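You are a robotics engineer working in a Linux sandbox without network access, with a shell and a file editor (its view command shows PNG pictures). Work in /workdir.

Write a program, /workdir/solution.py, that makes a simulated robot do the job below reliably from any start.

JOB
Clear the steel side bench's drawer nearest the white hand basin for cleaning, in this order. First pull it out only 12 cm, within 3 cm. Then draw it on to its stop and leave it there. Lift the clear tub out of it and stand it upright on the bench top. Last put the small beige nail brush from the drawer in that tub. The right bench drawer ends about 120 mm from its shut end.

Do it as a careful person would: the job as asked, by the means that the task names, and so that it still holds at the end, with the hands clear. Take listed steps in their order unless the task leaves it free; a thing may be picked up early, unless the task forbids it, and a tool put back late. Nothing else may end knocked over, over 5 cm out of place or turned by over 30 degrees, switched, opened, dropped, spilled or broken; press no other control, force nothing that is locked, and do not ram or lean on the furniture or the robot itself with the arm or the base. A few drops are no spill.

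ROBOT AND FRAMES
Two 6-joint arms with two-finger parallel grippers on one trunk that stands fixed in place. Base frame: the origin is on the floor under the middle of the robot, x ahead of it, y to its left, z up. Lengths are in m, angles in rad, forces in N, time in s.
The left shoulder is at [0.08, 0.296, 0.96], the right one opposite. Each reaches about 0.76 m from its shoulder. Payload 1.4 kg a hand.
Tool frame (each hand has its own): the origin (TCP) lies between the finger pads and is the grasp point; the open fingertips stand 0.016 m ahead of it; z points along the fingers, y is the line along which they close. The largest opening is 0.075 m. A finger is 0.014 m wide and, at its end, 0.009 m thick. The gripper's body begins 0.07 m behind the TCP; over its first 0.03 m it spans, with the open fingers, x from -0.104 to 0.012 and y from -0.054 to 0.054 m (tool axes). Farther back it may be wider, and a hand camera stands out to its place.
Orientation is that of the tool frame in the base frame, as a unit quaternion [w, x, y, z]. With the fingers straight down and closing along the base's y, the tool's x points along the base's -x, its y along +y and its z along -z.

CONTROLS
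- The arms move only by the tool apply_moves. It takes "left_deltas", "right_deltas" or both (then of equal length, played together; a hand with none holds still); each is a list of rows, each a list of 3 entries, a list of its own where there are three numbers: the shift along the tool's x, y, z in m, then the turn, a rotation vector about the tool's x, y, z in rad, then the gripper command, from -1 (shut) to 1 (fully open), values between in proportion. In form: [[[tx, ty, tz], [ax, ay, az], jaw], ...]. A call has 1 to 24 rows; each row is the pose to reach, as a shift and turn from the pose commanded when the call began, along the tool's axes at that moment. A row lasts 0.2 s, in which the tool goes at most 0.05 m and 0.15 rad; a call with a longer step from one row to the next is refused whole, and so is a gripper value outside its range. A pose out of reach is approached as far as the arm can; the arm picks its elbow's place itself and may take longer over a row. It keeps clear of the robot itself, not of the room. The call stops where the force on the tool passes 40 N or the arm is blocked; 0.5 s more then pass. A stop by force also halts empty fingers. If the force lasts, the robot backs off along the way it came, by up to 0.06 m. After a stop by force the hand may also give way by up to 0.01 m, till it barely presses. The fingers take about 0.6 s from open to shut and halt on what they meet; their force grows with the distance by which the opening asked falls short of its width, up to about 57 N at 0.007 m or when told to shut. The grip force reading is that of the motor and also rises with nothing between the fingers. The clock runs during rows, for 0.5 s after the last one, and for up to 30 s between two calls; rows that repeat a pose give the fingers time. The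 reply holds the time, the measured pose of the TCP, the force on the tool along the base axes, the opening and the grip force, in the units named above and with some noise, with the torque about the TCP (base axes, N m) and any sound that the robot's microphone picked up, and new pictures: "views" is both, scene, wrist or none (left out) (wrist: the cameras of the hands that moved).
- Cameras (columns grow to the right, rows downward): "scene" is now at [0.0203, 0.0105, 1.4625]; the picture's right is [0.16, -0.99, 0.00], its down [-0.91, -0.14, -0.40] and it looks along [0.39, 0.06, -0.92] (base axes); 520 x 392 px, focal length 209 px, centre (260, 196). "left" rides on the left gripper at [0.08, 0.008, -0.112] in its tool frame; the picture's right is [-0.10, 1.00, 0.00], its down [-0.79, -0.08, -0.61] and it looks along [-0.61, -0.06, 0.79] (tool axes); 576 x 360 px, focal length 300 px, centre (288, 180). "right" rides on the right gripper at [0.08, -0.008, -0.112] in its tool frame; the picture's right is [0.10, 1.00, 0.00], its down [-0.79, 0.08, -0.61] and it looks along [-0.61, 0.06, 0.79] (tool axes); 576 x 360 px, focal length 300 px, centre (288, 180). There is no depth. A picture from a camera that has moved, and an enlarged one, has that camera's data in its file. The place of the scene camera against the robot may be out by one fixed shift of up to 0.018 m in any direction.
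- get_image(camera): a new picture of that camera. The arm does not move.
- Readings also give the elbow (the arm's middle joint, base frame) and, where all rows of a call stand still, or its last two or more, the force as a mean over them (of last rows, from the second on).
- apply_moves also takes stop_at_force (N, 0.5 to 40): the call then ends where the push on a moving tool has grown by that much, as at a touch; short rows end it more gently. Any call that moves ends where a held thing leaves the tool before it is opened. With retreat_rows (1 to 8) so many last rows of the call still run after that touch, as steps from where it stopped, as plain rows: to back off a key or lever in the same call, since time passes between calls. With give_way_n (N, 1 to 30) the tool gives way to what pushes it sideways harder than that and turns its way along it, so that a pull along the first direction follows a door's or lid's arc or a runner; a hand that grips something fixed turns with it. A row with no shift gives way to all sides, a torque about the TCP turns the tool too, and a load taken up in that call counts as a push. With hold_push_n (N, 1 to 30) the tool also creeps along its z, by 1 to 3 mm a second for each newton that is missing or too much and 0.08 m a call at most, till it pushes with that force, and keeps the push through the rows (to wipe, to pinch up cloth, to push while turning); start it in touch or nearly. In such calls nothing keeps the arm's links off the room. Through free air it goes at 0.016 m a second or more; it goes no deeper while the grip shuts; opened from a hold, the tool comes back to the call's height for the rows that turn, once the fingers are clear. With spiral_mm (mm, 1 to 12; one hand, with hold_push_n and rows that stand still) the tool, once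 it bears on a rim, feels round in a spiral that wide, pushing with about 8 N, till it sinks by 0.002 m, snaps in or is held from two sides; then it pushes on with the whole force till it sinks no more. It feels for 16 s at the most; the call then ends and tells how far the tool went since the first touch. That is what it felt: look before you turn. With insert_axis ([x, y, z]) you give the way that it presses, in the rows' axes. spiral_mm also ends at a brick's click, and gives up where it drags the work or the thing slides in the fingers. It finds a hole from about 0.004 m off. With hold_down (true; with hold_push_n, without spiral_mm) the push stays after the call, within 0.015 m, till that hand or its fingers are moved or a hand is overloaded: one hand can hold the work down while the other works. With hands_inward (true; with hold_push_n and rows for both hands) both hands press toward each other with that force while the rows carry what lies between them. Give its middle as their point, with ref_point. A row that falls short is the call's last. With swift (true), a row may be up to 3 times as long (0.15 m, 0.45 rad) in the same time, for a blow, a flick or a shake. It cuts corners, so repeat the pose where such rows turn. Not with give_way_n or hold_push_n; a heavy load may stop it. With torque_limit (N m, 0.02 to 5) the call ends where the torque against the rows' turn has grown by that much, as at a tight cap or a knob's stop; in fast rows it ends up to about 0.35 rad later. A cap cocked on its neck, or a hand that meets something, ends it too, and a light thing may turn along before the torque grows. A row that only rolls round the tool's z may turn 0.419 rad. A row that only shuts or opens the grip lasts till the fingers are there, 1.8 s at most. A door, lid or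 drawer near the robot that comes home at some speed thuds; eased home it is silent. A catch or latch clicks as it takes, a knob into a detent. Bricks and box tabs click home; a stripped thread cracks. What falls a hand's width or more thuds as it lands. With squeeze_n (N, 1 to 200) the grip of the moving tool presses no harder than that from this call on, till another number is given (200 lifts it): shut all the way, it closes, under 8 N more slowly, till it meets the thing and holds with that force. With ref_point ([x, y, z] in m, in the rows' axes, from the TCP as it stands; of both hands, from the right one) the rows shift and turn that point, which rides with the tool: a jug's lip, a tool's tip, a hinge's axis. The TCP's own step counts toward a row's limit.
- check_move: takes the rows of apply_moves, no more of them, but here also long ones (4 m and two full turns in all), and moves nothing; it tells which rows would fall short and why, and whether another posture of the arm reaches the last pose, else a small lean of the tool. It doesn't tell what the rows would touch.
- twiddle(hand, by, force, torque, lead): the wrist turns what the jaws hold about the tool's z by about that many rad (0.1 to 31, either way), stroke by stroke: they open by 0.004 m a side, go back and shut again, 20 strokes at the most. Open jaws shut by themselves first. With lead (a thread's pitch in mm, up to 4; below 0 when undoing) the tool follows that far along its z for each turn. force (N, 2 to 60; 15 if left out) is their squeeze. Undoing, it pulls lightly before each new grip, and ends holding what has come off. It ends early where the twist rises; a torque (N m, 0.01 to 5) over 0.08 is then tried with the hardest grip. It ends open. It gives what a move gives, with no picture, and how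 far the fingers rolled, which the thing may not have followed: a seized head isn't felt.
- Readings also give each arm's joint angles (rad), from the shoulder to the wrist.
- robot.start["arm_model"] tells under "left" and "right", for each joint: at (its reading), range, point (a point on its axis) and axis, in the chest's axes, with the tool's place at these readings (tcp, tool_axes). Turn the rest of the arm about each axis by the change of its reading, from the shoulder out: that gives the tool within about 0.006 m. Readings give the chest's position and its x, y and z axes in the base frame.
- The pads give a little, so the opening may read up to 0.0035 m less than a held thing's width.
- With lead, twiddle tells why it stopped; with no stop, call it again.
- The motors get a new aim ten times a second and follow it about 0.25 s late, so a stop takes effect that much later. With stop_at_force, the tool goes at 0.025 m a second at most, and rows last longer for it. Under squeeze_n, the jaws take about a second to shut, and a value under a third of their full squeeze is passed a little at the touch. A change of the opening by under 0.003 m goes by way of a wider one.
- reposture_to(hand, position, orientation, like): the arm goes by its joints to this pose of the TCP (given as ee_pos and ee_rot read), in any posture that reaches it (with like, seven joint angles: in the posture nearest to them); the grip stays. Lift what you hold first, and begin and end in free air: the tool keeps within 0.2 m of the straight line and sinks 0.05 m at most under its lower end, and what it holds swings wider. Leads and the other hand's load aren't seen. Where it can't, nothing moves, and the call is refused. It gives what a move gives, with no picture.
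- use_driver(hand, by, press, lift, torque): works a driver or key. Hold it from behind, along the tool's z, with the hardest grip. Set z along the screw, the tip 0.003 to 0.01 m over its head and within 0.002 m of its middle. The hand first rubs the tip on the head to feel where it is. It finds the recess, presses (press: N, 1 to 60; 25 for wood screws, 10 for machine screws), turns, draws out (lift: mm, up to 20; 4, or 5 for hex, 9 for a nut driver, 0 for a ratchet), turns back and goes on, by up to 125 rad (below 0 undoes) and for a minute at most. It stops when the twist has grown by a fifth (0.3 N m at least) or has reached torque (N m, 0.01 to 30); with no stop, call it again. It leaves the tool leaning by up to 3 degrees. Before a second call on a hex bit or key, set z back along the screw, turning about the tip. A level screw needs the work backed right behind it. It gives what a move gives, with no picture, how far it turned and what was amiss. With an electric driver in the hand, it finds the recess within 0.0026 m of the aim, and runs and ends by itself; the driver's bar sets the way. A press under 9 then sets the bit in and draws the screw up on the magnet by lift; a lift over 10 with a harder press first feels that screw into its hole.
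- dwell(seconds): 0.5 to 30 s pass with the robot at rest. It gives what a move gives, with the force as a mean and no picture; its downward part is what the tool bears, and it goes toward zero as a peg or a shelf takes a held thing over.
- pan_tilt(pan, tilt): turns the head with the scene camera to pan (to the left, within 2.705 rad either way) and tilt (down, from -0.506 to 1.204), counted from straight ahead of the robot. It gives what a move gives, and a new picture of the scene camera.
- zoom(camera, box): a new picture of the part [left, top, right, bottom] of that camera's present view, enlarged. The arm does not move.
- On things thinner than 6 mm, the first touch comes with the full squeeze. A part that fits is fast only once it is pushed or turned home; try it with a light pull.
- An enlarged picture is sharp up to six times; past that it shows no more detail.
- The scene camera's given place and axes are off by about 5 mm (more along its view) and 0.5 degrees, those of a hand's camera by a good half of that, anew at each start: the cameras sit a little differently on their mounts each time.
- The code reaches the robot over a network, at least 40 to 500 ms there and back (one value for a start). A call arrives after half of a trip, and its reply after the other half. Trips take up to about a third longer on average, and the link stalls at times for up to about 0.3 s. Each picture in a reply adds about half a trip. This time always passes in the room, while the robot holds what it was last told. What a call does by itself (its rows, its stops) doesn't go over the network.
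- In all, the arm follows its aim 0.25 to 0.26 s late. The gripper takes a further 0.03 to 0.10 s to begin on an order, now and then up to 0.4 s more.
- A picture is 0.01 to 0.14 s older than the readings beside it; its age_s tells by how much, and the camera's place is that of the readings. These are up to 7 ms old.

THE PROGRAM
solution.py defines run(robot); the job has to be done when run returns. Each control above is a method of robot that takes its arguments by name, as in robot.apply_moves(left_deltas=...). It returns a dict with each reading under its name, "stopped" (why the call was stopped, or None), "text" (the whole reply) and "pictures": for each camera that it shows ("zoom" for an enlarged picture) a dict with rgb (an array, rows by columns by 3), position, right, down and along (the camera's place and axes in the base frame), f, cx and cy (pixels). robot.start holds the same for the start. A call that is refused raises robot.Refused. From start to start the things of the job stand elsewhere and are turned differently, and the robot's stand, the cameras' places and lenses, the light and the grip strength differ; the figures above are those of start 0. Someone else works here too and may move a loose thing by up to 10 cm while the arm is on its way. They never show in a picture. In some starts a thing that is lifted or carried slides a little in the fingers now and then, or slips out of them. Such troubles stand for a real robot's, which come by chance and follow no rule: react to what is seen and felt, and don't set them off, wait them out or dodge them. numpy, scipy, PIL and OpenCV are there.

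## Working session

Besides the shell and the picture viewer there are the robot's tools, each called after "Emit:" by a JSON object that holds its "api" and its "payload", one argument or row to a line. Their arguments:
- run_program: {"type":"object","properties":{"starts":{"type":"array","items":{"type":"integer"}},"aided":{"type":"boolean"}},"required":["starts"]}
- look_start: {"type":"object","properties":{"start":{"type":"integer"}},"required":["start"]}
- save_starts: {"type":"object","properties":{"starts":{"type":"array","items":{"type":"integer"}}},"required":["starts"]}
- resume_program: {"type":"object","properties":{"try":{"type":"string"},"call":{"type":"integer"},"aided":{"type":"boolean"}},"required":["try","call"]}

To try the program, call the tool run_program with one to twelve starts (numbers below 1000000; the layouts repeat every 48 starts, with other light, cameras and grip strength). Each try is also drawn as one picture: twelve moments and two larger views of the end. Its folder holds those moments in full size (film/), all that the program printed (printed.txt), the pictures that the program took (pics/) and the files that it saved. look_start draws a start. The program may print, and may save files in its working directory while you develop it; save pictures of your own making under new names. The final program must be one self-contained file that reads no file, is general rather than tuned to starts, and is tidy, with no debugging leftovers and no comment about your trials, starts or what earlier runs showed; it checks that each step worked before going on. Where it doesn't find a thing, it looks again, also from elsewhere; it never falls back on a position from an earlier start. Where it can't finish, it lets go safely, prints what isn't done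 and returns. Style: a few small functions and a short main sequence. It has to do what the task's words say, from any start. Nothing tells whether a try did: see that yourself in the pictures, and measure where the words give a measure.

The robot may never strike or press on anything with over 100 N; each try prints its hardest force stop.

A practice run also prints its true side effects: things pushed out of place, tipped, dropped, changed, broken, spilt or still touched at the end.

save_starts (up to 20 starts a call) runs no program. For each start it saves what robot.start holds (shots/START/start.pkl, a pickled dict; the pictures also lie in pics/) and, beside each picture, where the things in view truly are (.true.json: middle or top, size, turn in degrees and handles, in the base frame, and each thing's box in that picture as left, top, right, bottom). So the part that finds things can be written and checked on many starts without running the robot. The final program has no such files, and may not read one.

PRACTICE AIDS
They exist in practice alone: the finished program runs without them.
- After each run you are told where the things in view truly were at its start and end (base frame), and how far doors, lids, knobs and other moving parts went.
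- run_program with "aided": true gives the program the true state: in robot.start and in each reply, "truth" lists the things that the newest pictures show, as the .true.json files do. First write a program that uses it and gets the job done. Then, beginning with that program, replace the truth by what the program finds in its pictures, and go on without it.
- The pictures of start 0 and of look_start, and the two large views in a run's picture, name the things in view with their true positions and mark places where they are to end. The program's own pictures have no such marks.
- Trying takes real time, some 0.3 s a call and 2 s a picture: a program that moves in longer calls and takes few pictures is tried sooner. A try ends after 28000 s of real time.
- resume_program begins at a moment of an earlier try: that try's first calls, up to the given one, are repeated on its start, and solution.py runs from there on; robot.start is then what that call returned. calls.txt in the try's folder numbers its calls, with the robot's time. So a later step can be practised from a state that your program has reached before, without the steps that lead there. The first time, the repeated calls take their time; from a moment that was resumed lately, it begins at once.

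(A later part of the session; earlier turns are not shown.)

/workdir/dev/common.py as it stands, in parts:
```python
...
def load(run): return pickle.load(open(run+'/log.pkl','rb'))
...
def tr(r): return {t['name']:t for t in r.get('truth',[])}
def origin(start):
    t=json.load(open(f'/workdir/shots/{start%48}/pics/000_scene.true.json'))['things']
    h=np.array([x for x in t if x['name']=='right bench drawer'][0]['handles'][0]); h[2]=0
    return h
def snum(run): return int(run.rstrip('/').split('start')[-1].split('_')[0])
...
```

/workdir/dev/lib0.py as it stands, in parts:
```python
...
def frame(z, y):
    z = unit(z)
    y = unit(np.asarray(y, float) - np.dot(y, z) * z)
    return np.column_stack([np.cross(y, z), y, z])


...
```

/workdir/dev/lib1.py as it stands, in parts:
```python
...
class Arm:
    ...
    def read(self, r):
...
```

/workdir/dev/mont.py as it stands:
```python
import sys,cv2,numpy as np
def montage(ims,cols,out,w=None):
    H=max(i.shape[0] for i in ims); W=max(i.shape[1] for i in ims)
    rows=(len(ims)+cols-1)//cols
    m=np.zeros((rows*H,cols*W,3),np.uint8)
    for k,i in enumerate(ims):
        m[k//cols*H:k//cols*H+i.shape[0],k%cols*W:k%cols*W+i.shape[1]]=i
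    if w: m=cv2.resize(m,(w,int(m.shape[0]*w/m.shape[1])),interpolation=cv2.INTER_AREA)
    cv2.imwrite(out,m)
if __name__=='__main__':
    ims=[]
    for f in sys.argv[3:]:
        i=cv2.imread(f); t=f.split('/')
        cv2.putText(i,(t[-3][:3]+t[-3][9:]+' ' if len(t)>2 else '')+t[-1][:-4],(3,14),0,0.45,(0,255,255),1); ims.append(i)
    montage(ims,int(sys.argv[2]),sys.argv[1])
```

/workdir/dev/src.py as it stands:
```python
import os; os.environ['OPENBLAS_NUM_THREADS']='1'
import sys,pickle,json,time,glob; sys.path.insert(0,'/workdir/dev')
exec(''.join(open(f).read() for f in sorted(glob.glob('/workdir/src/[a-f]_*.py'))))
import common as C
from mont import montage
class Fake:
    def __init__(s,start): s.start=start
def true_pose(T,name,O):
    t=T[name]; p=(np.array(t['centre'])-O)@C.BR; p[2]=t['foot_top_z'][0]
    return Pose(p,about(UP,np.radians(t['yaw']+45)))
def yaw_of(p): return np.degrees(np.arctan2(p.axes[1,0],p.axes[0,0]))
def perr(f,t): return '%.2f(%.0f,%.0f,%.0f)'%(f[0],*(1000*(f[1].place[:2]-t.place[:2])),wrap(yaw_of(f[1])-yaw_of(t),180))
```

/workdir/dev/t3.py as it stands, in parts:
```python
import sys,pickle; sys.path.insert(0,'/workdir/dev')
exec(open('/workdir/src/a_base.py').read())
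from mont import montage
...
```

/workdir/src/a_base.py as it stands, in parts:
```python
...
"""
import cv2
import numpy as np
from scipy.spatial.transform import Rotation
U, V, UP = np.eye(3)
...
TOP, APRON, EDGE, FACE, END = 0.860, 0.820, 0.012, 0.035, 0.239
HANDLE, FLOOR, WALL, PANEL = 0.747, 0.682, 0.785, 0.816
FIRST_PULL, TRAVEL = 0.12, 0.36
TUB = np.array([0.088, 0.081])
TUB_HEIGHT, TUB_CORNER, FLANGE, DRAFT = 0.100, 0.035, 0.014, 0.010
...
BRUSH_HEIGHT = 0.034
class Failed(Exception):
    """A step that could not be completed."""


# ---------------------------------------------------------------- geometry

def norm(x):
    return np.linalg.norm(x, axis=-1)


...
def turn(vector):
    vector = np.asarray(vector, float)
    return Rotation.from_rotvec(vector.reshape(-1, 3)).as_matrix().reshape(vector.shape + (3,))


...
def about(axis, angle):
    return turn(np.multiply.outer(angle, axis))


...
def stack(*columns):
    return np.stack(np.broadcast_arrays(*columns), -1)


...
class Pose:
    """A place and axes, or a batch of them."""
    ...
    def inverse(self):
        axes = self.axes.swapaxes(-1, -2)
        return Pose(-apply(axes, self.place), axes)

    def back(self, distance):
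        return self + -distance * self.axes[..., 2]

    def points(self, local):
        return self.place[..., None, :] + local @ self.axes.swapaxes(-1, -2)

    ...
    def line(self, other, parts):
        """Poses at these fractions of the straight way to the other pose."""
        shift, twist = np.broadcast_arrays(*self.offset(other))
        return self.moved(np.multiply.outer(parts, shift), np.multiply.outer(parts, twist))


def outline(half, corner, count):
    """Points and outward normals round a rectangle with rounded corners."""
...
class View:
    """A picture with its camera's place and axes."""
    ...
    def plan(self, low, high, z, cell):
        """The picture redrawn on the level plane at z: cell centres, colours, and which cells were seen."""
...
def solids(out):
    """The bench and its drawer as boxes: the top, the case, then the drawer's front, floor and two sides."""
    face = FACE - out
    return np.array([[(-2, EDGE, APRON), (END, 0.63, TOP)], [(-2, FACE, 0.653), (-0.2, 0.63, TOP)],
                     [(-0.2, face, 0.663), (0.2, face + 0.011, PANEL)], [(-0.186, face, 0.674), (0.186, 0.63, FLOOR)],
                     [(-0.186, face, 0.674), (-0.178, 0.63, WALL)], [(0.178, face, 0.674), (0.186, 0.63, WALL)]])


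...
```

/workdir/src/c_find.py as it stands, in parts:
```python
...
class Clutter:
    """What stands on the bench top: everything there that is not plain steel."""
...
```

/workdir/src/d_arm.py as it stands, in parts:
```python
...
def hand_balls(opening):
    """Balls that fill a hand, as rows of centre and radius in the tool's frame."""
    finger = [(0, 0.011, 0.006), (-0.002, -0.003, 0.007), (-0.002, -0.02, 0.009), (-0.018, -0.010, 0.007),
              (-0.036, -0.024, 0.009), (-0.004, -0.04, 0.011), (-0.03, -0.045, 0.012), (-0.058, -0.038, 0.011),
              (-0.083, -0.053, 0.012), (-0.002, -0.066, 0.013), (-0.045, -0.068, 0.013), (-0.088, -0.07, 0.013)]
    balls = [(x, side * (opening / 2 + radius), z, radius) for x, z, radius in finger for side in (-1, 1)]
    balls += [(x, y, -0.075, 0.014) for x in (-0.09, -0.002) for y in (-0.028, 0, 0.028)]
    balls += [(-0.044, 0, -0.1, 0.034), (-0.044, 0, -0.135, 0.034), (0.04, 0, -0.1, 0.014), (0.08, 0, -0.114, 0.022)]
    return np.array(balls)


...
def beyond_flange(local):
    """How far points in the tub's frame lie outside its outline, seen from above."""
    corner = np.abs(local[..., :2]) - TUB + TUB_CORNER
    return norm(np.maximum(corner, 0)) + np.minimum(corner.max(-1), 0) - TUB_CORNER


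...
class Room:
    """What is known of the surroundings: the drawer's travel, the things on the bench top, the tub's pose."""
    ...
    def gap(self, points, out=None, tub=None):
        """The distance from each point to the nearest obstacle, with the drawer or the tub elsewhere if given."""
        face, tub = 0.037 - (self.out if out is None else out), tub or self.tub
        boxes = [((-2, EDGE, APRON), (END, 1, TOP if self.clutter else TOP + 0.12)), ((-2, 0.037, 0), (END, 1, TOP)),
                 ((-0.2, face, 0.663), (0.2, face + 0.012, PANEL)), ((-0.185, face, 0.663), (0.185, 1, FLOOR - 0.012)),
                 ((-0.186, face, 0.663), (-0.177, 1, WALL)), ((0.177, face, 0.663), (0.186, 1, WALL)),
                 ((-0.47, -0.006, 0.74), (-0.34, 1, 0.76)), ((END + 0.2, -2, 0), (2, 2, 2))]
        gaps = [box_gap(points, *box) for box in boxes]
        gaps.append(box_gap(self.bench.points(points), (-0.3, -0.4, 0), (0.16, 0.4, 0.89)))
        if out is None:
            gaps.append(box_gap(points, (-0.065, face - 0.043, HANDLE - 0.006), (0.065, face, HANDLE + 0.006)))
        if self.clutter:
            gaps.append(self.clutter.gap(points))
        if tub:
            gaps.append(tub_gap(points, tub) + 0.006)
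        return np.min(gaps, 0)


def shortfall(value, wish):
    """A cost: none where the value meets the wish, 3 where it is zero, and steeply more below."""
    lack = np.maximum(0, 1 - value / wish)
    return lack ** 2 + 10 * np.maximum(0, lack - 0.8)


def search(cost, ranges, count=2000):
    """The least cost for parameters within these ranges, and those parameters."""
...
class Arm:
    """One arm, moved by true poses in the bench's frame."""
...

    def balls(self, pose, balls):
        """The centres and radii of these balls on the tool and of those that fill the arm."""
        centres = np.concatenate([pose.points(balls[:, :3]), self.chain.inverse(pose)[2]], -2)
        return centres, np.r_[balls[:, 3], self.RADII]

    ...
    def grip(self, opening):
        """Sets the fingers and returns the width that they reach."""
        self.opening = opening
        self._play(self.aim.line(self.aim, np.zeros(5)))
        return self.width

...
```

View /workdir/view/a.png

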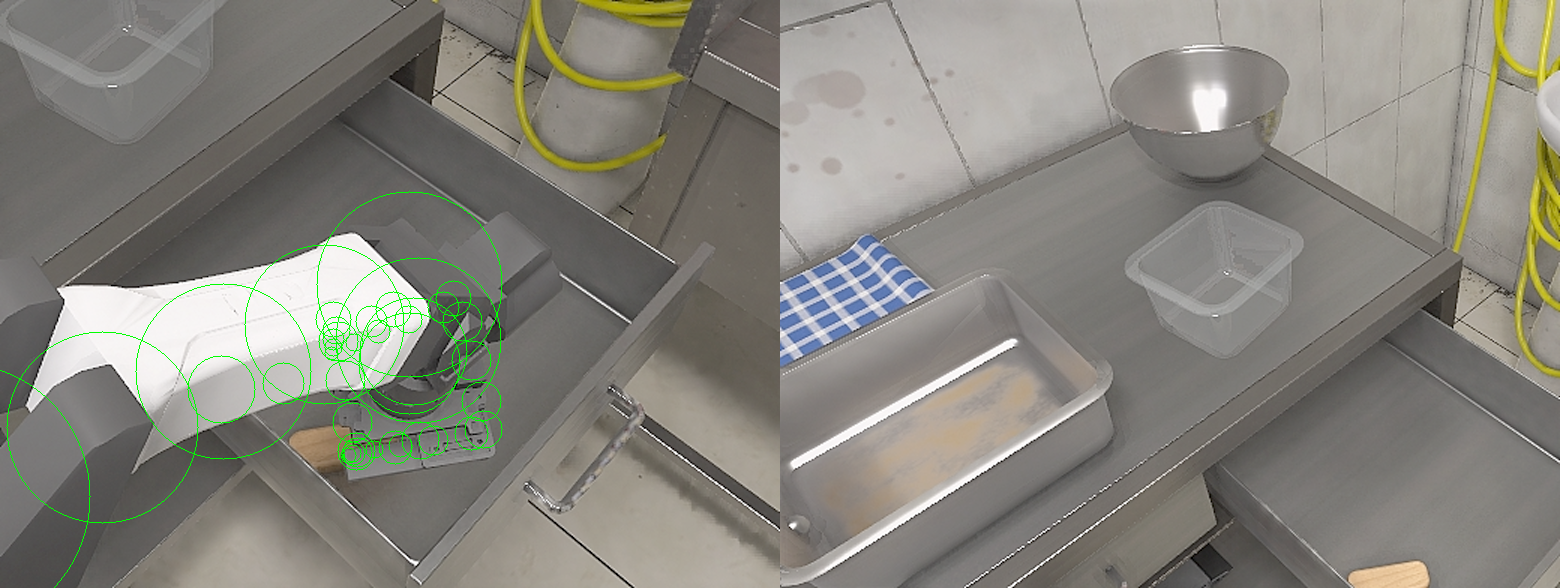

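```bash
cd /workdir; cp -r src src_v1; cat > src/e_plan.py <<'E'


# ---------------------------------------------------------------- choosing the grasps

DOWNWARD = np.diag([-1.0, 1.0, -1.0])
HANDLE_OPENING, TUB_OPENING, BRUSH_OPENING, RELEASE_OPENING = 0.04, 0.055, 0.06, 0.05
RIM = outline(TUB, TUB_CORNER, 4)[0]
BRUSH_CORE = stack(np.linspace(-0.032, 0.032, 5), 0, BRUSH_HEIGHT / 2)

Plan = namedtuple("Plan", "cost arm values")


def pointing(yaw, tilt, lean=0.0):
    """Tool axes with the fingers down, tilted toward the heading yaw and leant across it."""
    return about(UP, yaw) @ about(U, lean) @ about(V, -tilt) @ DOWNWARD


def standing(u, v, z, yaw):
    return Pose(stack(u, v, z), about(UP, yaw))


def hover(grasp):
    return grasp.back(0.06) + 0.05 * UP


def raised(pose):
    return pose + np.maximum(TOP + 0.07 - pose.place[..., 2:], 0) * UP


def way_cost(arm, first, last, count, balls, wish=0.02, **changes):
    return arm.cost(first.line(last, np.linspace(0, 1, count)), balls, wish, **changes).max(0)


def best_of(arms, cost, ranges, count=2000):
    """The arm and the parameters that cost least."""
    found = [(arm, *search(lambda *values: cost(arm, *values), ranges, count)) for arm in arms]
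    return min((Plan(least, arm, values) for arm, least, values in found), key=lambda plan: plan.cost)


def safe(plan, what):
    require(plan.cost < 12, f"there is no safe way to {what}")
    return plan.arm, plan.values


def plan_pull(arms, first, last):
    """The arm, and its grasp on the shut drawer's handle, for a pull between two travels."""
    def grasp(pitch, yaw, along):
        axes = about(U, np.pi / 2 - pitch) @ about(V, yaw) @ DOWNWARD
        return Pose(stack(along, 0, HANDLE), axes).back(0.006)

    def cost(arm, pitch, yaw, along):
        held, balls = grasp(pitch, yaw, along), hand_balls(HANDLE_OPENING)[2:]
        start, end = held + -first * V, held + -(last + 0.015) * V
        return (way_cost(arm, start.back(0.1), start, 3, balls, out=first) + arm.cost(start.back(0.1), balls, out=first)
                + way_cost(arm, end, end.back(0.035), 2, balls, out=last)
                + (pitch - 0.44) ** 2 + yaw ** 2 + 10 * np.abs(along) + 0.5 * (arm.side == "left"))

    arm, values = safe(best_of(arms, cost, [(0.2, 0.8), (-0.7, 0.7), (-0.022, 0.022)], 800), "pull the drawer")
    return arm, grasp(*values)


def plan_survey(arm, point):
    """A pose from which the hand's camera looks down on a point, past the fingers."""
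    def pose(heading, tilt, distance):
        return Pose(point, pointing(arm.bearing(point) + heading, tilt)) @ Pose(stack(0.35 * distance - 0.08, 0, 0.112 - distance))

    def cost(heading, tilt, distance):
        return (arm.cost(pose(heading, tilt, distance), hand_balls(0.075), 0.06)
                + heading ** 2 + (tilt - 0.2) ** 2 + 3 * np.abs(distance - 0.33))

    return pose(*search(cost, [(-0.8, 0.8), (-0.2, 0.9), (0.25, 0.5)], 400)[1])


def wall_grasp(wall, tilt, depth):
    """A pinch on the middle of a wall, in the tub's frame: four headings, each with a left and a right wall."""
    quarter, side = np.floor(wall) % 4, np.where(wall < 4, 1, -1)
    across = np.where(quarter % 2, TUB[0], TUB[1]) - FLANGE / 2
    along = depth * (np.tan(tilt) - 1 / np.tan(tilt + 0.585)) / 2
    return Pose(axes=about(UP, quarter * np.pi / 2)) @ Pose(stack(along, side * across, TUB_HEIGHT - depth), pointing(0.0, tilt))


def tub_way(tub, held, goal, tip):
    """The tub's poses on its way: clear of the bench top's edge, up, over its goal, and down on one edge of its foot."""
    reach = tub.points(RIM)[..., 1]
    shift = np.maximum(FACE - TRAVEL + 0.035 - reach.min(-1), 0) - np.maximum(reach.max(-1) - EDGE + 0.025, 0)
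    free = tub + stack(0, shift * (tub.place[..., 2] < WALL), 0.014)
    down = goal @ Pose(stack(0, 0, 0.06 * np.abs(np.sin(tip))), turn(-stack(tip) * held.axes[..., 1]))
    lift = np.where(goal.place[..., 2] < WALL, 0.02, 0.045)
    return free, free + stack(0, 0, goal.place[..., 2] + lift - free.place[..., 2]), down + stack(0, 0, lift), down


def carry_cost(arm, tub, grip, goal, tip):
    """The cost of taking the tub with this grip, carrying it to a goal and letting it go there."""
    held, opened, shut = wall_grasp(*grip), hand_balls(TUB_OPENING), hand_balls(FLANGE)
    free, high, over, down = tub_way(tub, held, goal, tip)
    rims = high.line(over, np.linspace(0.4, 1, 3)).points(RIM)
    rims[-1], rims[..., 2] = goal.points(RIM), goal.place[..., 2:] + TUB_HEIGHT
    return (way_cost(arm, hover(tub @ held), tub @ held, 3, opened, tub=tub)
            + np.maximum(arm.cost(free @ held, shut), way_cost(arm, high @ held, over @ held, 4, shut))
            + way_cost(arm, down @ held, hover(down @ held), 3, opened, tub=goal)
            + shortfall(arm.room.gap(rims).min((0, -1)), 0.045) + 40 * (0.035 - grip[2]) + 5 * tip ** 2)


def plan_tub(arms, tub, brush):
    """The arm, its grasp and the tub's way: to the bench top or, where that is too far, first along the drawer."""
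    grips = [(0, 7.999), (0, 1.1), (0.014, 0.035)]
    on_top = [(-0.25, 0.03), (0.085, 0.25), (-1.2, 1.2), (-0.3, 0.45)]

    def goal(arm, wall, u, v, heading):
        return standing(u, v, TOP, arm.bearing(stack(u, v, TOP)) + heading - np.floor(wall) * np.pi / 2)

    def direct(arm, start, *values):
        grip, (u, v, heading, tip) = values[:3], values[3:]
        nearest = np.min([other.distance(stack(u, v, TOP)) for other in arms], 0)
        return (carry_cost(arm, start, grip, goal(arm, grip[0], u, v, heading), tip)
                + shortfall(v - 0.06, 0.07) + 4 * (nearest - 0.6))

    def later(arm, u, v, heading, side, *values):
        spot = standing(u, v, FLOOR, arm.bearing(stack(u, v, FLOOR)) + heading)
        spare = beyond_flange(spot.inverse().points(brush.points(BRUSH_CORE))).min(-1)
        walls = arm.room.gap((spot + TUB_HEIGHT * UP).points(RIM)).min(-1)
        return direct(arm, spot, 4.0 * (side > 0), *values) + shortfall(spare, 0.025) + shortfall(walls, 0.025)

    best = best_of(arms, lambda arm, *values: direct(arm, tub, *values), grips + on_top, 3000)
    if best.cost > 2 and brush and tub.place[2] < WALL:
        second = best_of(arms, later, [(-0.09, 0.09), (-0.22, -0.07), (-1, 1), (-1, 1)] + grips[1:] + on_top, 3000)
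        u, v, heading = second.values[:3]

        def spot(quarter):
            return standing(u, v, FLOOR, second.arm.bearing(stack(u, v, FLOOR)) + heading + np.floor(quarter) * np.pi / 2)

        first = best_of(arms, lambda arm, *values: carry_cost(arm, tub, values[:3], spot(values[3]), 0 * values[3]), grips + [(0, 3.999)])
        if max(first.cost, second.cost) + 0.7 < best.cost:
            arm, values = safe(first, "move the tub")
            return arm, wall_grasp(*values[:3]), spot(values[3]), 0.0
    arm, values = safe(best, "move the tub")
    return arm, wall_grasp(*values[:3]), goal(arm, values[0], *values[3:6]), values[6]


def plan_brush(arms, brush, tub):
    """The arm, and its grasp across the brush in the brush's frame."""
    def grasp(side, skew, tilt, lean, along, height):
        return Pose(stack(along, 0, height + 0.015 * np.abs(lean)), pointing(np.pi * (side > 0) + skew, tilt, lean))

    def cost(arm, side, skew, tilt, lean, along, height):
        held, balls = brush @ grasp(side, skew, tilt, lean, along, height), hand_balls(BRUSH_OPENING)
        return (way_cost(arm, hover(held), held, 4, balls) + way_cost(arm, hover(held), raised(hover(held)), 3, balls)
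                + 8 * skew ** 2 + 0.3 * tilt ** 2 + 3 * lean ** 2 + 600 * along ** 2 + 40 * (height - 0.022)
                + 8 * max(0, arm.distance(tub.place) - 0.65))

    ranges = [(-1, 1), (-0.3, 0.3), (-0.6, 1.0), (-0.5, 0.5), (-0.033, 0.033), (0.022, 0.032)]
    arm, values = safe(best_of(arms, cost, ranges, 3000), "take the brush")
    return arm, grasp(*values)


def plan_release(arm, tub):
    """The pose, in the tub's frame, that holds the brush lowest over the tub's floor."""
    balls = np.r_[hand_balls(RELEASE_OPENING), arm.load]

    def pose(yaw, tilt, lean, x, y, z):
        axes = pointing(yaw, tilt, lean)
        return Pose(stack(x, y, z) - axes @ arm.load[:, :3].mean(0), axes)

    def cost(arm, *values):
        local = pose(*values)
        brush = local.points(arm.load[:, :3])
        return (way_cost(arm, tub @ local, tub @ local + 0.08 * UP, 4, balls, tub=tub)
                + shortfall(-beyond_flange(brush).max(-1) - FLANGE - 0.015, 0.02)
                + shortfall(brush[..., 2].min(-1) - 0.019, 0.008) + 25 * (values[5] - 0.03) + 0.3 * values[2] ** 2)

    ranges = [(-np.pi, np.pi), (-0.3, 1.5), (-0.6, 0.6), (-0.04, 0.04), (-0.04, 0.04), (0.025, 0.13)]
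    return pose(*safe(best_of([arm], cost, ranges, 3000), "put the brush in the tub")[1])
E
python3 - <<'E'
p='src/a_base.py'; s=open(p).read()
s=s.replace('import cv2\n','from collections import namedtuple\n\nimport cv2\n')
s=s.replace('''    """A step that could not be completed."""
''','''    """A step that could not be completed."""


def require(condition, complaint):
    if not condition:
        raise Failed(complaint)
''')
open(p,'w').write(s)
p='src/d_arm.py'; s=open(p).read()
s=s.replace("(0.08, 0, -0.114, 0.022)","(0.085, 0, -0.12, 0.026)")
a=s.index("        face, tub = 0.037"); b=s.index("        gaps = [box_gap")
s=s[:a]+'''        face, tub = FACE - (self.out if out is None else out), tub or self.tub
        top, _, front, floor, *sides = solids(FACE - face)
        boxes = [top + [0 * UP, 0.12 * UP * (self.clutter is None)], front, floor - 0.016 * UP, *sides,
                 ((-2, FACE, 0), (END, 1, TOP - 0.02)), ((-0.47, -0.006, 0.74), (-0.34, 1, 0.76)), ((END + 0.2, -2, 0), (2, 2, 2))]
'''+s[b:]
s=s.replace('''    """A cost: none where the value meets the wish, 3 where it is zero, and steeply more below."""
    lack = np.maximum(0, 1 - value / wish)
    return lack ** 2 + 10 * np.maximum(0, lack - 0.8)''','''    """A cost: none where the value meets the wish, 5 where it is zero, and steeply more below."""
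    return 5 * np.maximum(0, 1 - value / wish) ** 3''')
s=s.replace('''    def balls(self, pose, balls):''','''    def bearing(self, point):
        offset = point - self.chain.pivots[0]
        return np.arctan2(offset[..., 1], offset[..., 0])

    def distance(self, point):
        return norm((point - self.chain.pivots[0])[..., :2])

    def balls(self, pose, balls):''')
open(p,'w').write(s)
E
cat > dev/t5.py <<'E'
exec(open('/workdir/dev/src.py').read())
_best=best_of
def best_of(arms,cost,ranges,count=2000):
    t=time.time(); found=[(*search(lambda *v:cost(arm,*v),ranges,count),arm) for arm in arms]
    least,values,arm=min(found,key=lambda e:e[0])
    print('   ',sys._getframe(1).f_code.co_name[5:],arm.side[0],np.round([f[0] for f in found],1),np.round(values,3).tolist(),'%.0fs'%(time.time()-t))
    return Plan(least,arm,values)
def safe(plan,what): return plan.arm,plan.values
def margins(arm,pose,balls,**ch):
    joints,spare,_=arm.chain.inverse(pose); play=np.minimum(joints-arm.chain.limits[:,0],arm.chain.limits[:,1]-joints)
    c,r=arm.balls(pose,balls); g=arm.room.gap(c,**ch)-r
    return 'gap %.0f(b%d) spare %.0f play %.2f(j%d)'%(1000*g.min(),g.argmin(),1000*spare,play.min(),play.argmin())
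def show_tub(arm,tub,held,goal,tip):
    free,high,over,down=tub_way(tub,held,goal,tip); o=hand_balls(TUB_OPENING)
    print('       pick',margins(arm,tub@held,o,tub=tub),'| high',margins(arm,high@held,o),'| down',margins(arm,down@held,o,tub=goal),'| up',margins(arm,hover(down@held),o,tub=goal),'| rim %.0f'%(1000*arm.room.gap((goal+0.1*UP).points(RIM)).min()))
def clutter_of(s):
    run='runs/014_start%d'%(s if s in (0,1,2,3,19,26) else 3); L=C.load(run)
    return Clutter(logged([r for n,r in L if 'view' in r and n.startswith('move_tub')][0]))
def logged(r):
    v=View(list(r['pictures'].values())[0]); v.place,v.axes,v.seen=r['view']; return v
if __name__=='__main__':
  for run in sorted(glob.glob('runs/007*')+glob.glob('runs/014_start[01]')):
    s=C.snum(run)
    if len(sys.argv)>1 and str(s) not in sys.argv[1:]: continue
    L=C.load(run); O=C.origin(s); bench=Pose(O,C.BR)
    room=Room(bench); robot=Fake(L[0][1]); arms=[Arm(robot,x,room) for x in ('left','right')]; room.out=0.36
    T=[C.tr(r) for n,r in L if 'nail brush' in C.tr(r) and 'clear tub' in C.tr(r) and C.tr(r)['right bench drawer']['now']>0.35][0]
    tub=true_pose(T,'clear tub',O); brush=true_pose(T,'nail brush',O); room.clutter=clutter_of(s)
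    print(s,np.round((-O@C.BR)[:2],2),tub.place[:2],round(yaw_of(tub)),brush.place[:2],round(yaw_of(brush)))
    for _ in range(3):
        arm,held,goal,tip=plan_tub(arms,tub,brush); show_tub(arm,tub,held,goal,tip); tub=goal
        if tub.place[2]>WALL: break
    room.tub=goal
    arm,held=plan_brush(arms,brush,goal); print('       ',margins(arm,brush@held,hand_balls(BRUSH_OPENING))); arm.load=np.c_[held.inverse().points(BRUSH_CORE),np.full(5,0.019)]
    rel=plan_release(arm,goal); print('       ',margins(arm,goal@rel,hand_balls(RELEASE_OPENING)))
E
(python3 dev/t5.py 0 1 2 3 4 5 14 > view/o1.txt 2>&1 &  python3 dev/t5.py 19 20 21 26 36 42 44 > view/o2.txt 2>&1; wait); cat view/o1.txt view/o2.txt
```

```text
14 [-0.41 -0.45] [ 0.041 -0.198] -100 [-0.127 -0.218] -99
    tub l [ 1.  19.6] [1.665, 1.004, 0.014, -0.091, 0.119, 1.122, 0.097] 7s
       pick gap 14(b32) spare 61 play 0.91(j1) | high gap 107(b39) spare 20 play 0.76(j2) | down gap 17(b13) spare 79 play 0.51(j4) | up gap 49(b1) spare 39 play 0.35(j3) | rim 56
    brush r [4.6 2. ] [0.907, -0.158, 0.03, 0.153, -0.033, 0.022] 4s
        gap 13(b33) spare 71 play 0.84(j3)
    release r [1.2] [1.461, 1.413, -0.006, -0.007, -0.025, 0.077] 1s
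        gap 16(b10) spare 41 play 1.01(j2)
2 [-0.41 -0.5 ] [ 0.074 -0.113] 78 [-0.114 -0.221] 125
    tub l [2.5 4.5] [7.999, 1.007, 0.015, -0.112, 0.089, 0.604, 0.121] 7s
    tub l [2.5 3.7] [0.008, -0.138, 0.006, 0.308, 0.81, 0.022, -0.114, 0.09, 0.453, 0.117] 8s
    tub l [0.4 0.6] [7.858, 0.768, 0.025, 1.259] 6s
       pick gap 13(b32) spare 62 play 0.91(j1) | high gap 109(b39) spare 21 play 0.78(j2) | down gap 18(b19) spare 42 play 0.77(j4) | up gap 69(b1) spare 39 play 0.71(j4) | rim 24
    brush l [1.6 4.3] [0.586, 0.294, 0.147, -0.019, 0.014, 0.032] 4s
        gap 11(b22) spare 72 play 0.86(j3)
    release l [0.7] [-1.737, 0.652, -0.182, -0.01, -0.006, 0.053] 2s
        gap 15(b29) spare 55 play 0.96(j3)
3 [-0.41 -0.5 ] [ 0.051 -0.02 ] 162 [-0.129 -0.224] -160
    tub l [1.1 4.3] [6.01, 0.907, 0.014, -0.098, 0.127, -0.074, -0.045] 6s
       pick gap 14(b32) spare 44 play 0.88(j1) | high gap 115(b39) spare 20 play 0.76(j2) | down gap 17(b32) spare 38 play 0.98(j2) | up gap 55(b33) spare 37 play 0.87(j3) | rim 41
    brush l [0.7 1.2] [0.238, 0.059, 0.049, -0.165, -0.006, 0.032] 4s
        gap 14(b32) spare 66 play 0.83(j3)
    release l [0.9] [-2.9, 0.84, -0.106, -0.001, 0.008, 0.062] 1s
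        gap 16(b32) spare 56 play 1.15(j2)
4 [-0.46 -0.45] [ 0.09  -0.153] -95 [-0.117 -0.134] -83
    tub r [43.   1.6] [5.303, 0.975, 0.014, -0.091, 0.11, -0.433, 0.294] 8s
       pick gap 15(b32) spare 135 play 0.64(j4) | high gap 169(b0) spare 72 play 0.64(j4) | down gap 17(b19) spare 33 play 0.93(j2) | up gap 67(b1) spare 60 play 1.09(j4) | rim 41
    brush r [5.  0.9] [0.461, -0.033, 0.351, 0.183, 0.002, 0.022] 4s
        gap 17(b15) spare 71 play 0.97(j1)
    release r [2.] [1.929, 1.355, 0.023, 0.018, -0.018, 0.105] 1s
        gap 15(b10) spare 43 play 1.03(j2)
5 [-0.51 -0.45] [ 0.039 -0.037] 11 [-0.144 -0.073] 60
    tub r [142.3   2.1] [4.724, 0.867, 0.015, -0.093, 0.109, -0.409, 0.41] 7s
    tub r [2.8 2. ] [0.022, -0.089, 0.553, -0.867, 0.823, 0.019, -0.112, 0.108, 0.396, 0.426] 8s
    tub r [57.6  0.5] [4.529, 0.726, 0.025, 3.999] 5s
       pick gap 16(b32) spare 39 play 0.86(j4) | high gap 146(b39) spare 40 play 0.73(j3) | down gap 18(b11) spare 33 play 0.92(j2) | up gap 69(b1) spare 60 play 1.10(j4) | rim 40
    brush r [12.   3.2] [-0.663, 0.26, 0.597, 0.48, 0.032, 0.022] 4s
        gap 11(b1) spare 44 play 0.80(j1)
    release r [1.3] [0.434, 1.473, -0.016, -0.022, -0.031, 0.082] 1s
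        gap 16(b19) spare 40 play 1.00(j2)
0 [-0.46 -0.45] [ 0.074 -0.199] 3 [-0.122 -0.18 ] 145
    tub r [23.9  3.1] [0.903, 1.1, 0.014, -0.107, 0.107, 0.413, 0.21] 7s
    tub l [1.5 1.7] [-0.063, -0.079, -0.585, 0.278, 0.594, 0.024, -0.095, 0.116, -0.158, 0.217] 8s
    tub r [58.4  1.7] [0.325, 0.627, 0.034, 2.778] 5s
       pick gap 16(b32) spare 21 play 0.78(j3) | high gap 78(b14) spare 20 play 0.73(j3) | down gap 16(b32) spare 57 play 0.53(j5) | up gap 61(b1) spare 38 play 0.32(j3) | rim 15
    tub l [1.  1.6] [6.484, 0.602, 0.019, -0.104, 0.122, -0.134, 0.183] 7s
       pick gap 16(b33) spare 84 play 1.12(j1) | high gap 105(b33) spare 21 play 0.52(j3) | down gap 22(b33) spare 41 play 0.99(j3) | up gap 73(b33) spare 32 play 0.72(j3) | rim 38
    brush r [1.2 0.8] [0.348, 0.007, -0.099, 0.007, -0.001, 0.022] 4s
        gap 20(b33) spare 114 play 0.19(j5)
    release r [2.1] [-1.978, 1.424, 0.003, 0.023, 0.021, 0.111] 1s
        gap 16(b5) spare 44 play 1.04(j2)
1 [-0.46 -0.5 ] [ 0.023 -0.136] -82 [-0.134 -0.081] 1
    tub l [5.5 6.2] [5.654, 1.1, 0.017, -0.13, 0.092, 0.548, 0.13] 7s
    tub r [7.  6.3] [0.028, -0.081, 0.123, 0.602, 0.921, 0.016, -0.145, 0.085, -0.214, 0.428] 7s
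    tub r [1.6 1.1] [5.109, 0.827, 0.021, 3.433] 5s
       pick gap 10(b32) spare 49 play 0.81(j1) | high gap 95(b39) spare 19 play 0.75(j2) | down gap 11(b28) spare 41 play 0.79(j4) | up gap 64(b0) spare 50 play 0.72(j4) | rim 8
    brush l [1.4 1.8] [-0.838, 0.0, 0.243, 0.224, -0.006, 0.032] 5s
        gap 9(b32) spare 51 play 0.92(j1)
    release l [0.7] [1.262, 0.767, -0.245, 0.024, -0.0, 0.055] 1s
        gap 15(b32) spare 52 play 1.11(j3)
19 [-0.56 -0.45] [ 0.056 -0.039] -168 [-0.12  -0.247] -138
    tub r [1147.3    2.2] [3.457, 0.966, 0.014, -0.111, 0.104, 0.499, 0.349] 8s
    tub r [8.5 2.3] [-0.008, -0.121, 0.267, -0.902, 0.871, 0.014, -0.116, 0.112, 0.371, 0.444] 8s
    tub r [942.7   0.7] [3.302, 0.863, 0.019, 1.405] 5s
       pick gap 15(b32) spare 36 play 0.83(j1) | high gap 135(b39) spare 36 play 0.87(j4) | down gap 16(b10) spare 32 play 0.92(j2) | up gap 53(b1) spare 59 play 0.98(j4) | rim 36
    brush r [8.2 2. ] [0.143, -0.242, 0.117, -0.103, -0.012, 0.029] 4s
        gap 13(b33) spare 82 play 0.84(j3)
    release r [1.7] [-2.059, 1.418, -0.0, 0.019, 0.016, 0.097] 1s
        gap 16(b4) spare 42 play 1.01(j2)
20 [-0.51 -0.5 ] [ 0.044 -0.076] 165 [-0.026 -0.247] 6
    tub r [64.   3.3] [3.421, 0.994, 0.014, -0.11, 0.095, 0.41, 0.45] 7s
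    tub l [3.4 3.9] [-0.07, -0.128, -0.401, 0.713, 0.797, 0.016, -0.108, 0.132, -0.114, 0.329] 6s
    tub r [63.9 17. ] [7.395, 0.902, 0.014, 1.568] 5s
       pick gap 14(b32) spare 49 play 0.87(j1) | high gap 126(b39) spare 34 play 0.93(j2) | down gap 12(b10) spare 27 play 0.86(j2) | up gap 48(b1) spare 66 play 1.08(j4) | rim 34
    brush r [6.8 1.2] [0.071, -0.124, -0.276, 0.078, 0.001, 0.022] 4s
        gap 17(b19) spare 77 play 0.19(j5)
    release r [2.3] [-1.94, 1.5, 0.015, 0.038, 0.032, 0.116] 1s
        gap 14(b4) spare 38 play 0.97(j2)
21 [-0.56 -0.45] [ 0.076 -0.045] -97 [-0.105 -0.146] 8
    tub r [1106.2    2.8] [2.754, 0.905, 0.016, -0.089, 0.112, 0.485, 0.45] 7s
    tub r [22.1  2.5] [0.029, -0.177, 0.062, -0.926, 0.83, 0.018, -0.108, 0.1, 0.413, 0.429] 6s
    tub r [796.    1.4] [2.651, 0.908, 0.014, 2.571] 4s
       pick gap 13(b32) spare 21 play 0.75(j1) | high gap 117(b39) spare 22 play 0.79(j2) | down gap 15(b10) spare 28 play 0.87(j2) | up gap 60(b1) spare 58 play 0.98(j4) | rim 63
    brush r [2.8 1.3] [-0.867, -0.048, -0.041, 0.274, -0.007, 0.022] 4s
        gap 15(b0) spare 52 play 0.88(j1)
    release r [2.3] [2.748, 1.447, -0.035, 0.035, -0.013, 0.119] 1s
        gap 16(b11) spare 44 play 1.04(j2)
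26 [-0.36 -0.55] [ 0.099 -0.055] 89 [-0.062 -0.086] -58
    tub l [ 1.1 15.4] [7.768, 0.982, 0.014, -0.085, 0.147, 0.185, 0.07] 8s
       pick gap 15(b32) spare 52 play 0.89(j1) | high gap 112(b39) spare 22 play 0.79(j2) | down gap 20(b32) spare 42 play 1.01(j2) | up gap 70(b0) spare 52 play 1.11(j2) | rim 40
    brush l [0.1 2. ] [0.344, 0.013, 0.222, -0.162, 0.002, 0.022] 4s
        gap 17(b1) spare 64 play 0.34(j5)
    release l [1.1] [-1.587, 0.925, -0.009, 0.012, -0.007, 0.069] 1s
        gap 14(b32) spare 50 play 1.09(j2)
36 [-0.36 -0.55] [ 0.051 -0.045] -9 [-0.024 -0.202] -106
    tub l [ 0.6 12.7] [4.754, 0.761, 0.024, -0.1, 0.122, -0.321, 0.044] 7s
       pick gap 16(b32) spare 56 play 0.96(j1) | high gap 120(b39) spare 20 play 0.73(j3) | down gap 17(b32) spare 57 play 1.08(j3) | up gap 57(b33) spare 49 play 0.83(j3) | rim 42
    brush l [0.2 5.8] [-0.989, 0.117, 0.05, 0.134, -0.007, 0.022] 4s
        gap 17(b26) spare 64 play 0.18(j5)
    release l [1.2] [0.46, 0.79, 0.151, -0.01, 0.013, 0.073] 1s
        gap 15(b32) spare 55 play 1.07(j3)
42 [-0.36 -0.55] [ 0.052 -0.042] 116 [-0.132 -0.194] -9
    tub l [ 0.8 15.3] [7.957, 0.953, 0.015, -0.11, 0.121, -0.373, 0.046] 8s
       pick gap 15(b32) spare 55 play 0.90(j1) | high gap 114(b39) spare 23 play 0.80(j2) | down gap 19(b32) spare 108 play 1.29(j4) | up gap 30(b33) spare 109 play 1.23(j3) | rim 42
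    brush l [0.3 1.6] [-0.772, -0.029, -0.008, 0.118, 0.017, 0.022] 5s
        gap 16(b32) spare 81 play 0.86(j3)
    release l [0.9] [-1.113, 0.798, -0.118, -0.022, 0.005, 0.065] 1s
        gap 17(b32) spare 59 play 1.10(j3)
44 [-0.66 -0.45] [ 0.046 -0.183] -160 [-0.134 -0.163] 141
    tub r [3626.4   10.2] [2.4, 1.1, 0.014, -0.113, 0.101, 0.497, 0.352] 7s
    tub r [113.8   4.1] [-0.004, -0.118, 0.279, -0.139, 0.917, 0.014, -0.11, 0.09, 0.476, 0.447] 7s
    tub r [4089.5    2.1] [2.613, 0.953, 0.014, 2.791] 5s
       pick gap 11(b32) spare 17 play 0.71(j1) | high gap 44(b33) spare 17 play 0.71(j2) | down gap 11(b32) spare 70 play 0.97(j1) | up gap 38(b33) spare 112 play 1.31(j1) | rim 48
    tub r [1348.1    4. ] [2.779, 0.923, 0.014, -0.108, 0.089, 0.443, 0.45] 7s
    tub r [111.1   5.1] [0.007, -0.114, -0.679, 0.483, 0.973, 0.014, -0.107, 0.086, -0.422, 0.404] 7s
    tub r [3257.1    0.5] [2.603, 0.706, 0.027, 3.653] 4s
       pick gap 13(b32) spare 66 play 0.96(j1) | high gap 111(b39) spare 19 play 0.75(j2) | down gap 15(b10) spare 27 play 0.86(j2) | up gap 51(b1) spare 60 play 1.03(j4) | rim 44
    brush r [15.7  1.1] [0.4, -0.013, -0.314, 0.177, -0.005, 0.022] 4s
        gap 17(b0) spare 49 play 0.51(j5)
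    release r [2.1] [2.836, 1.467, 0.018, 0.03, -0.027, 0.111] 1s
        gap 16(b5) spare 41 play 1.00(j2)
```

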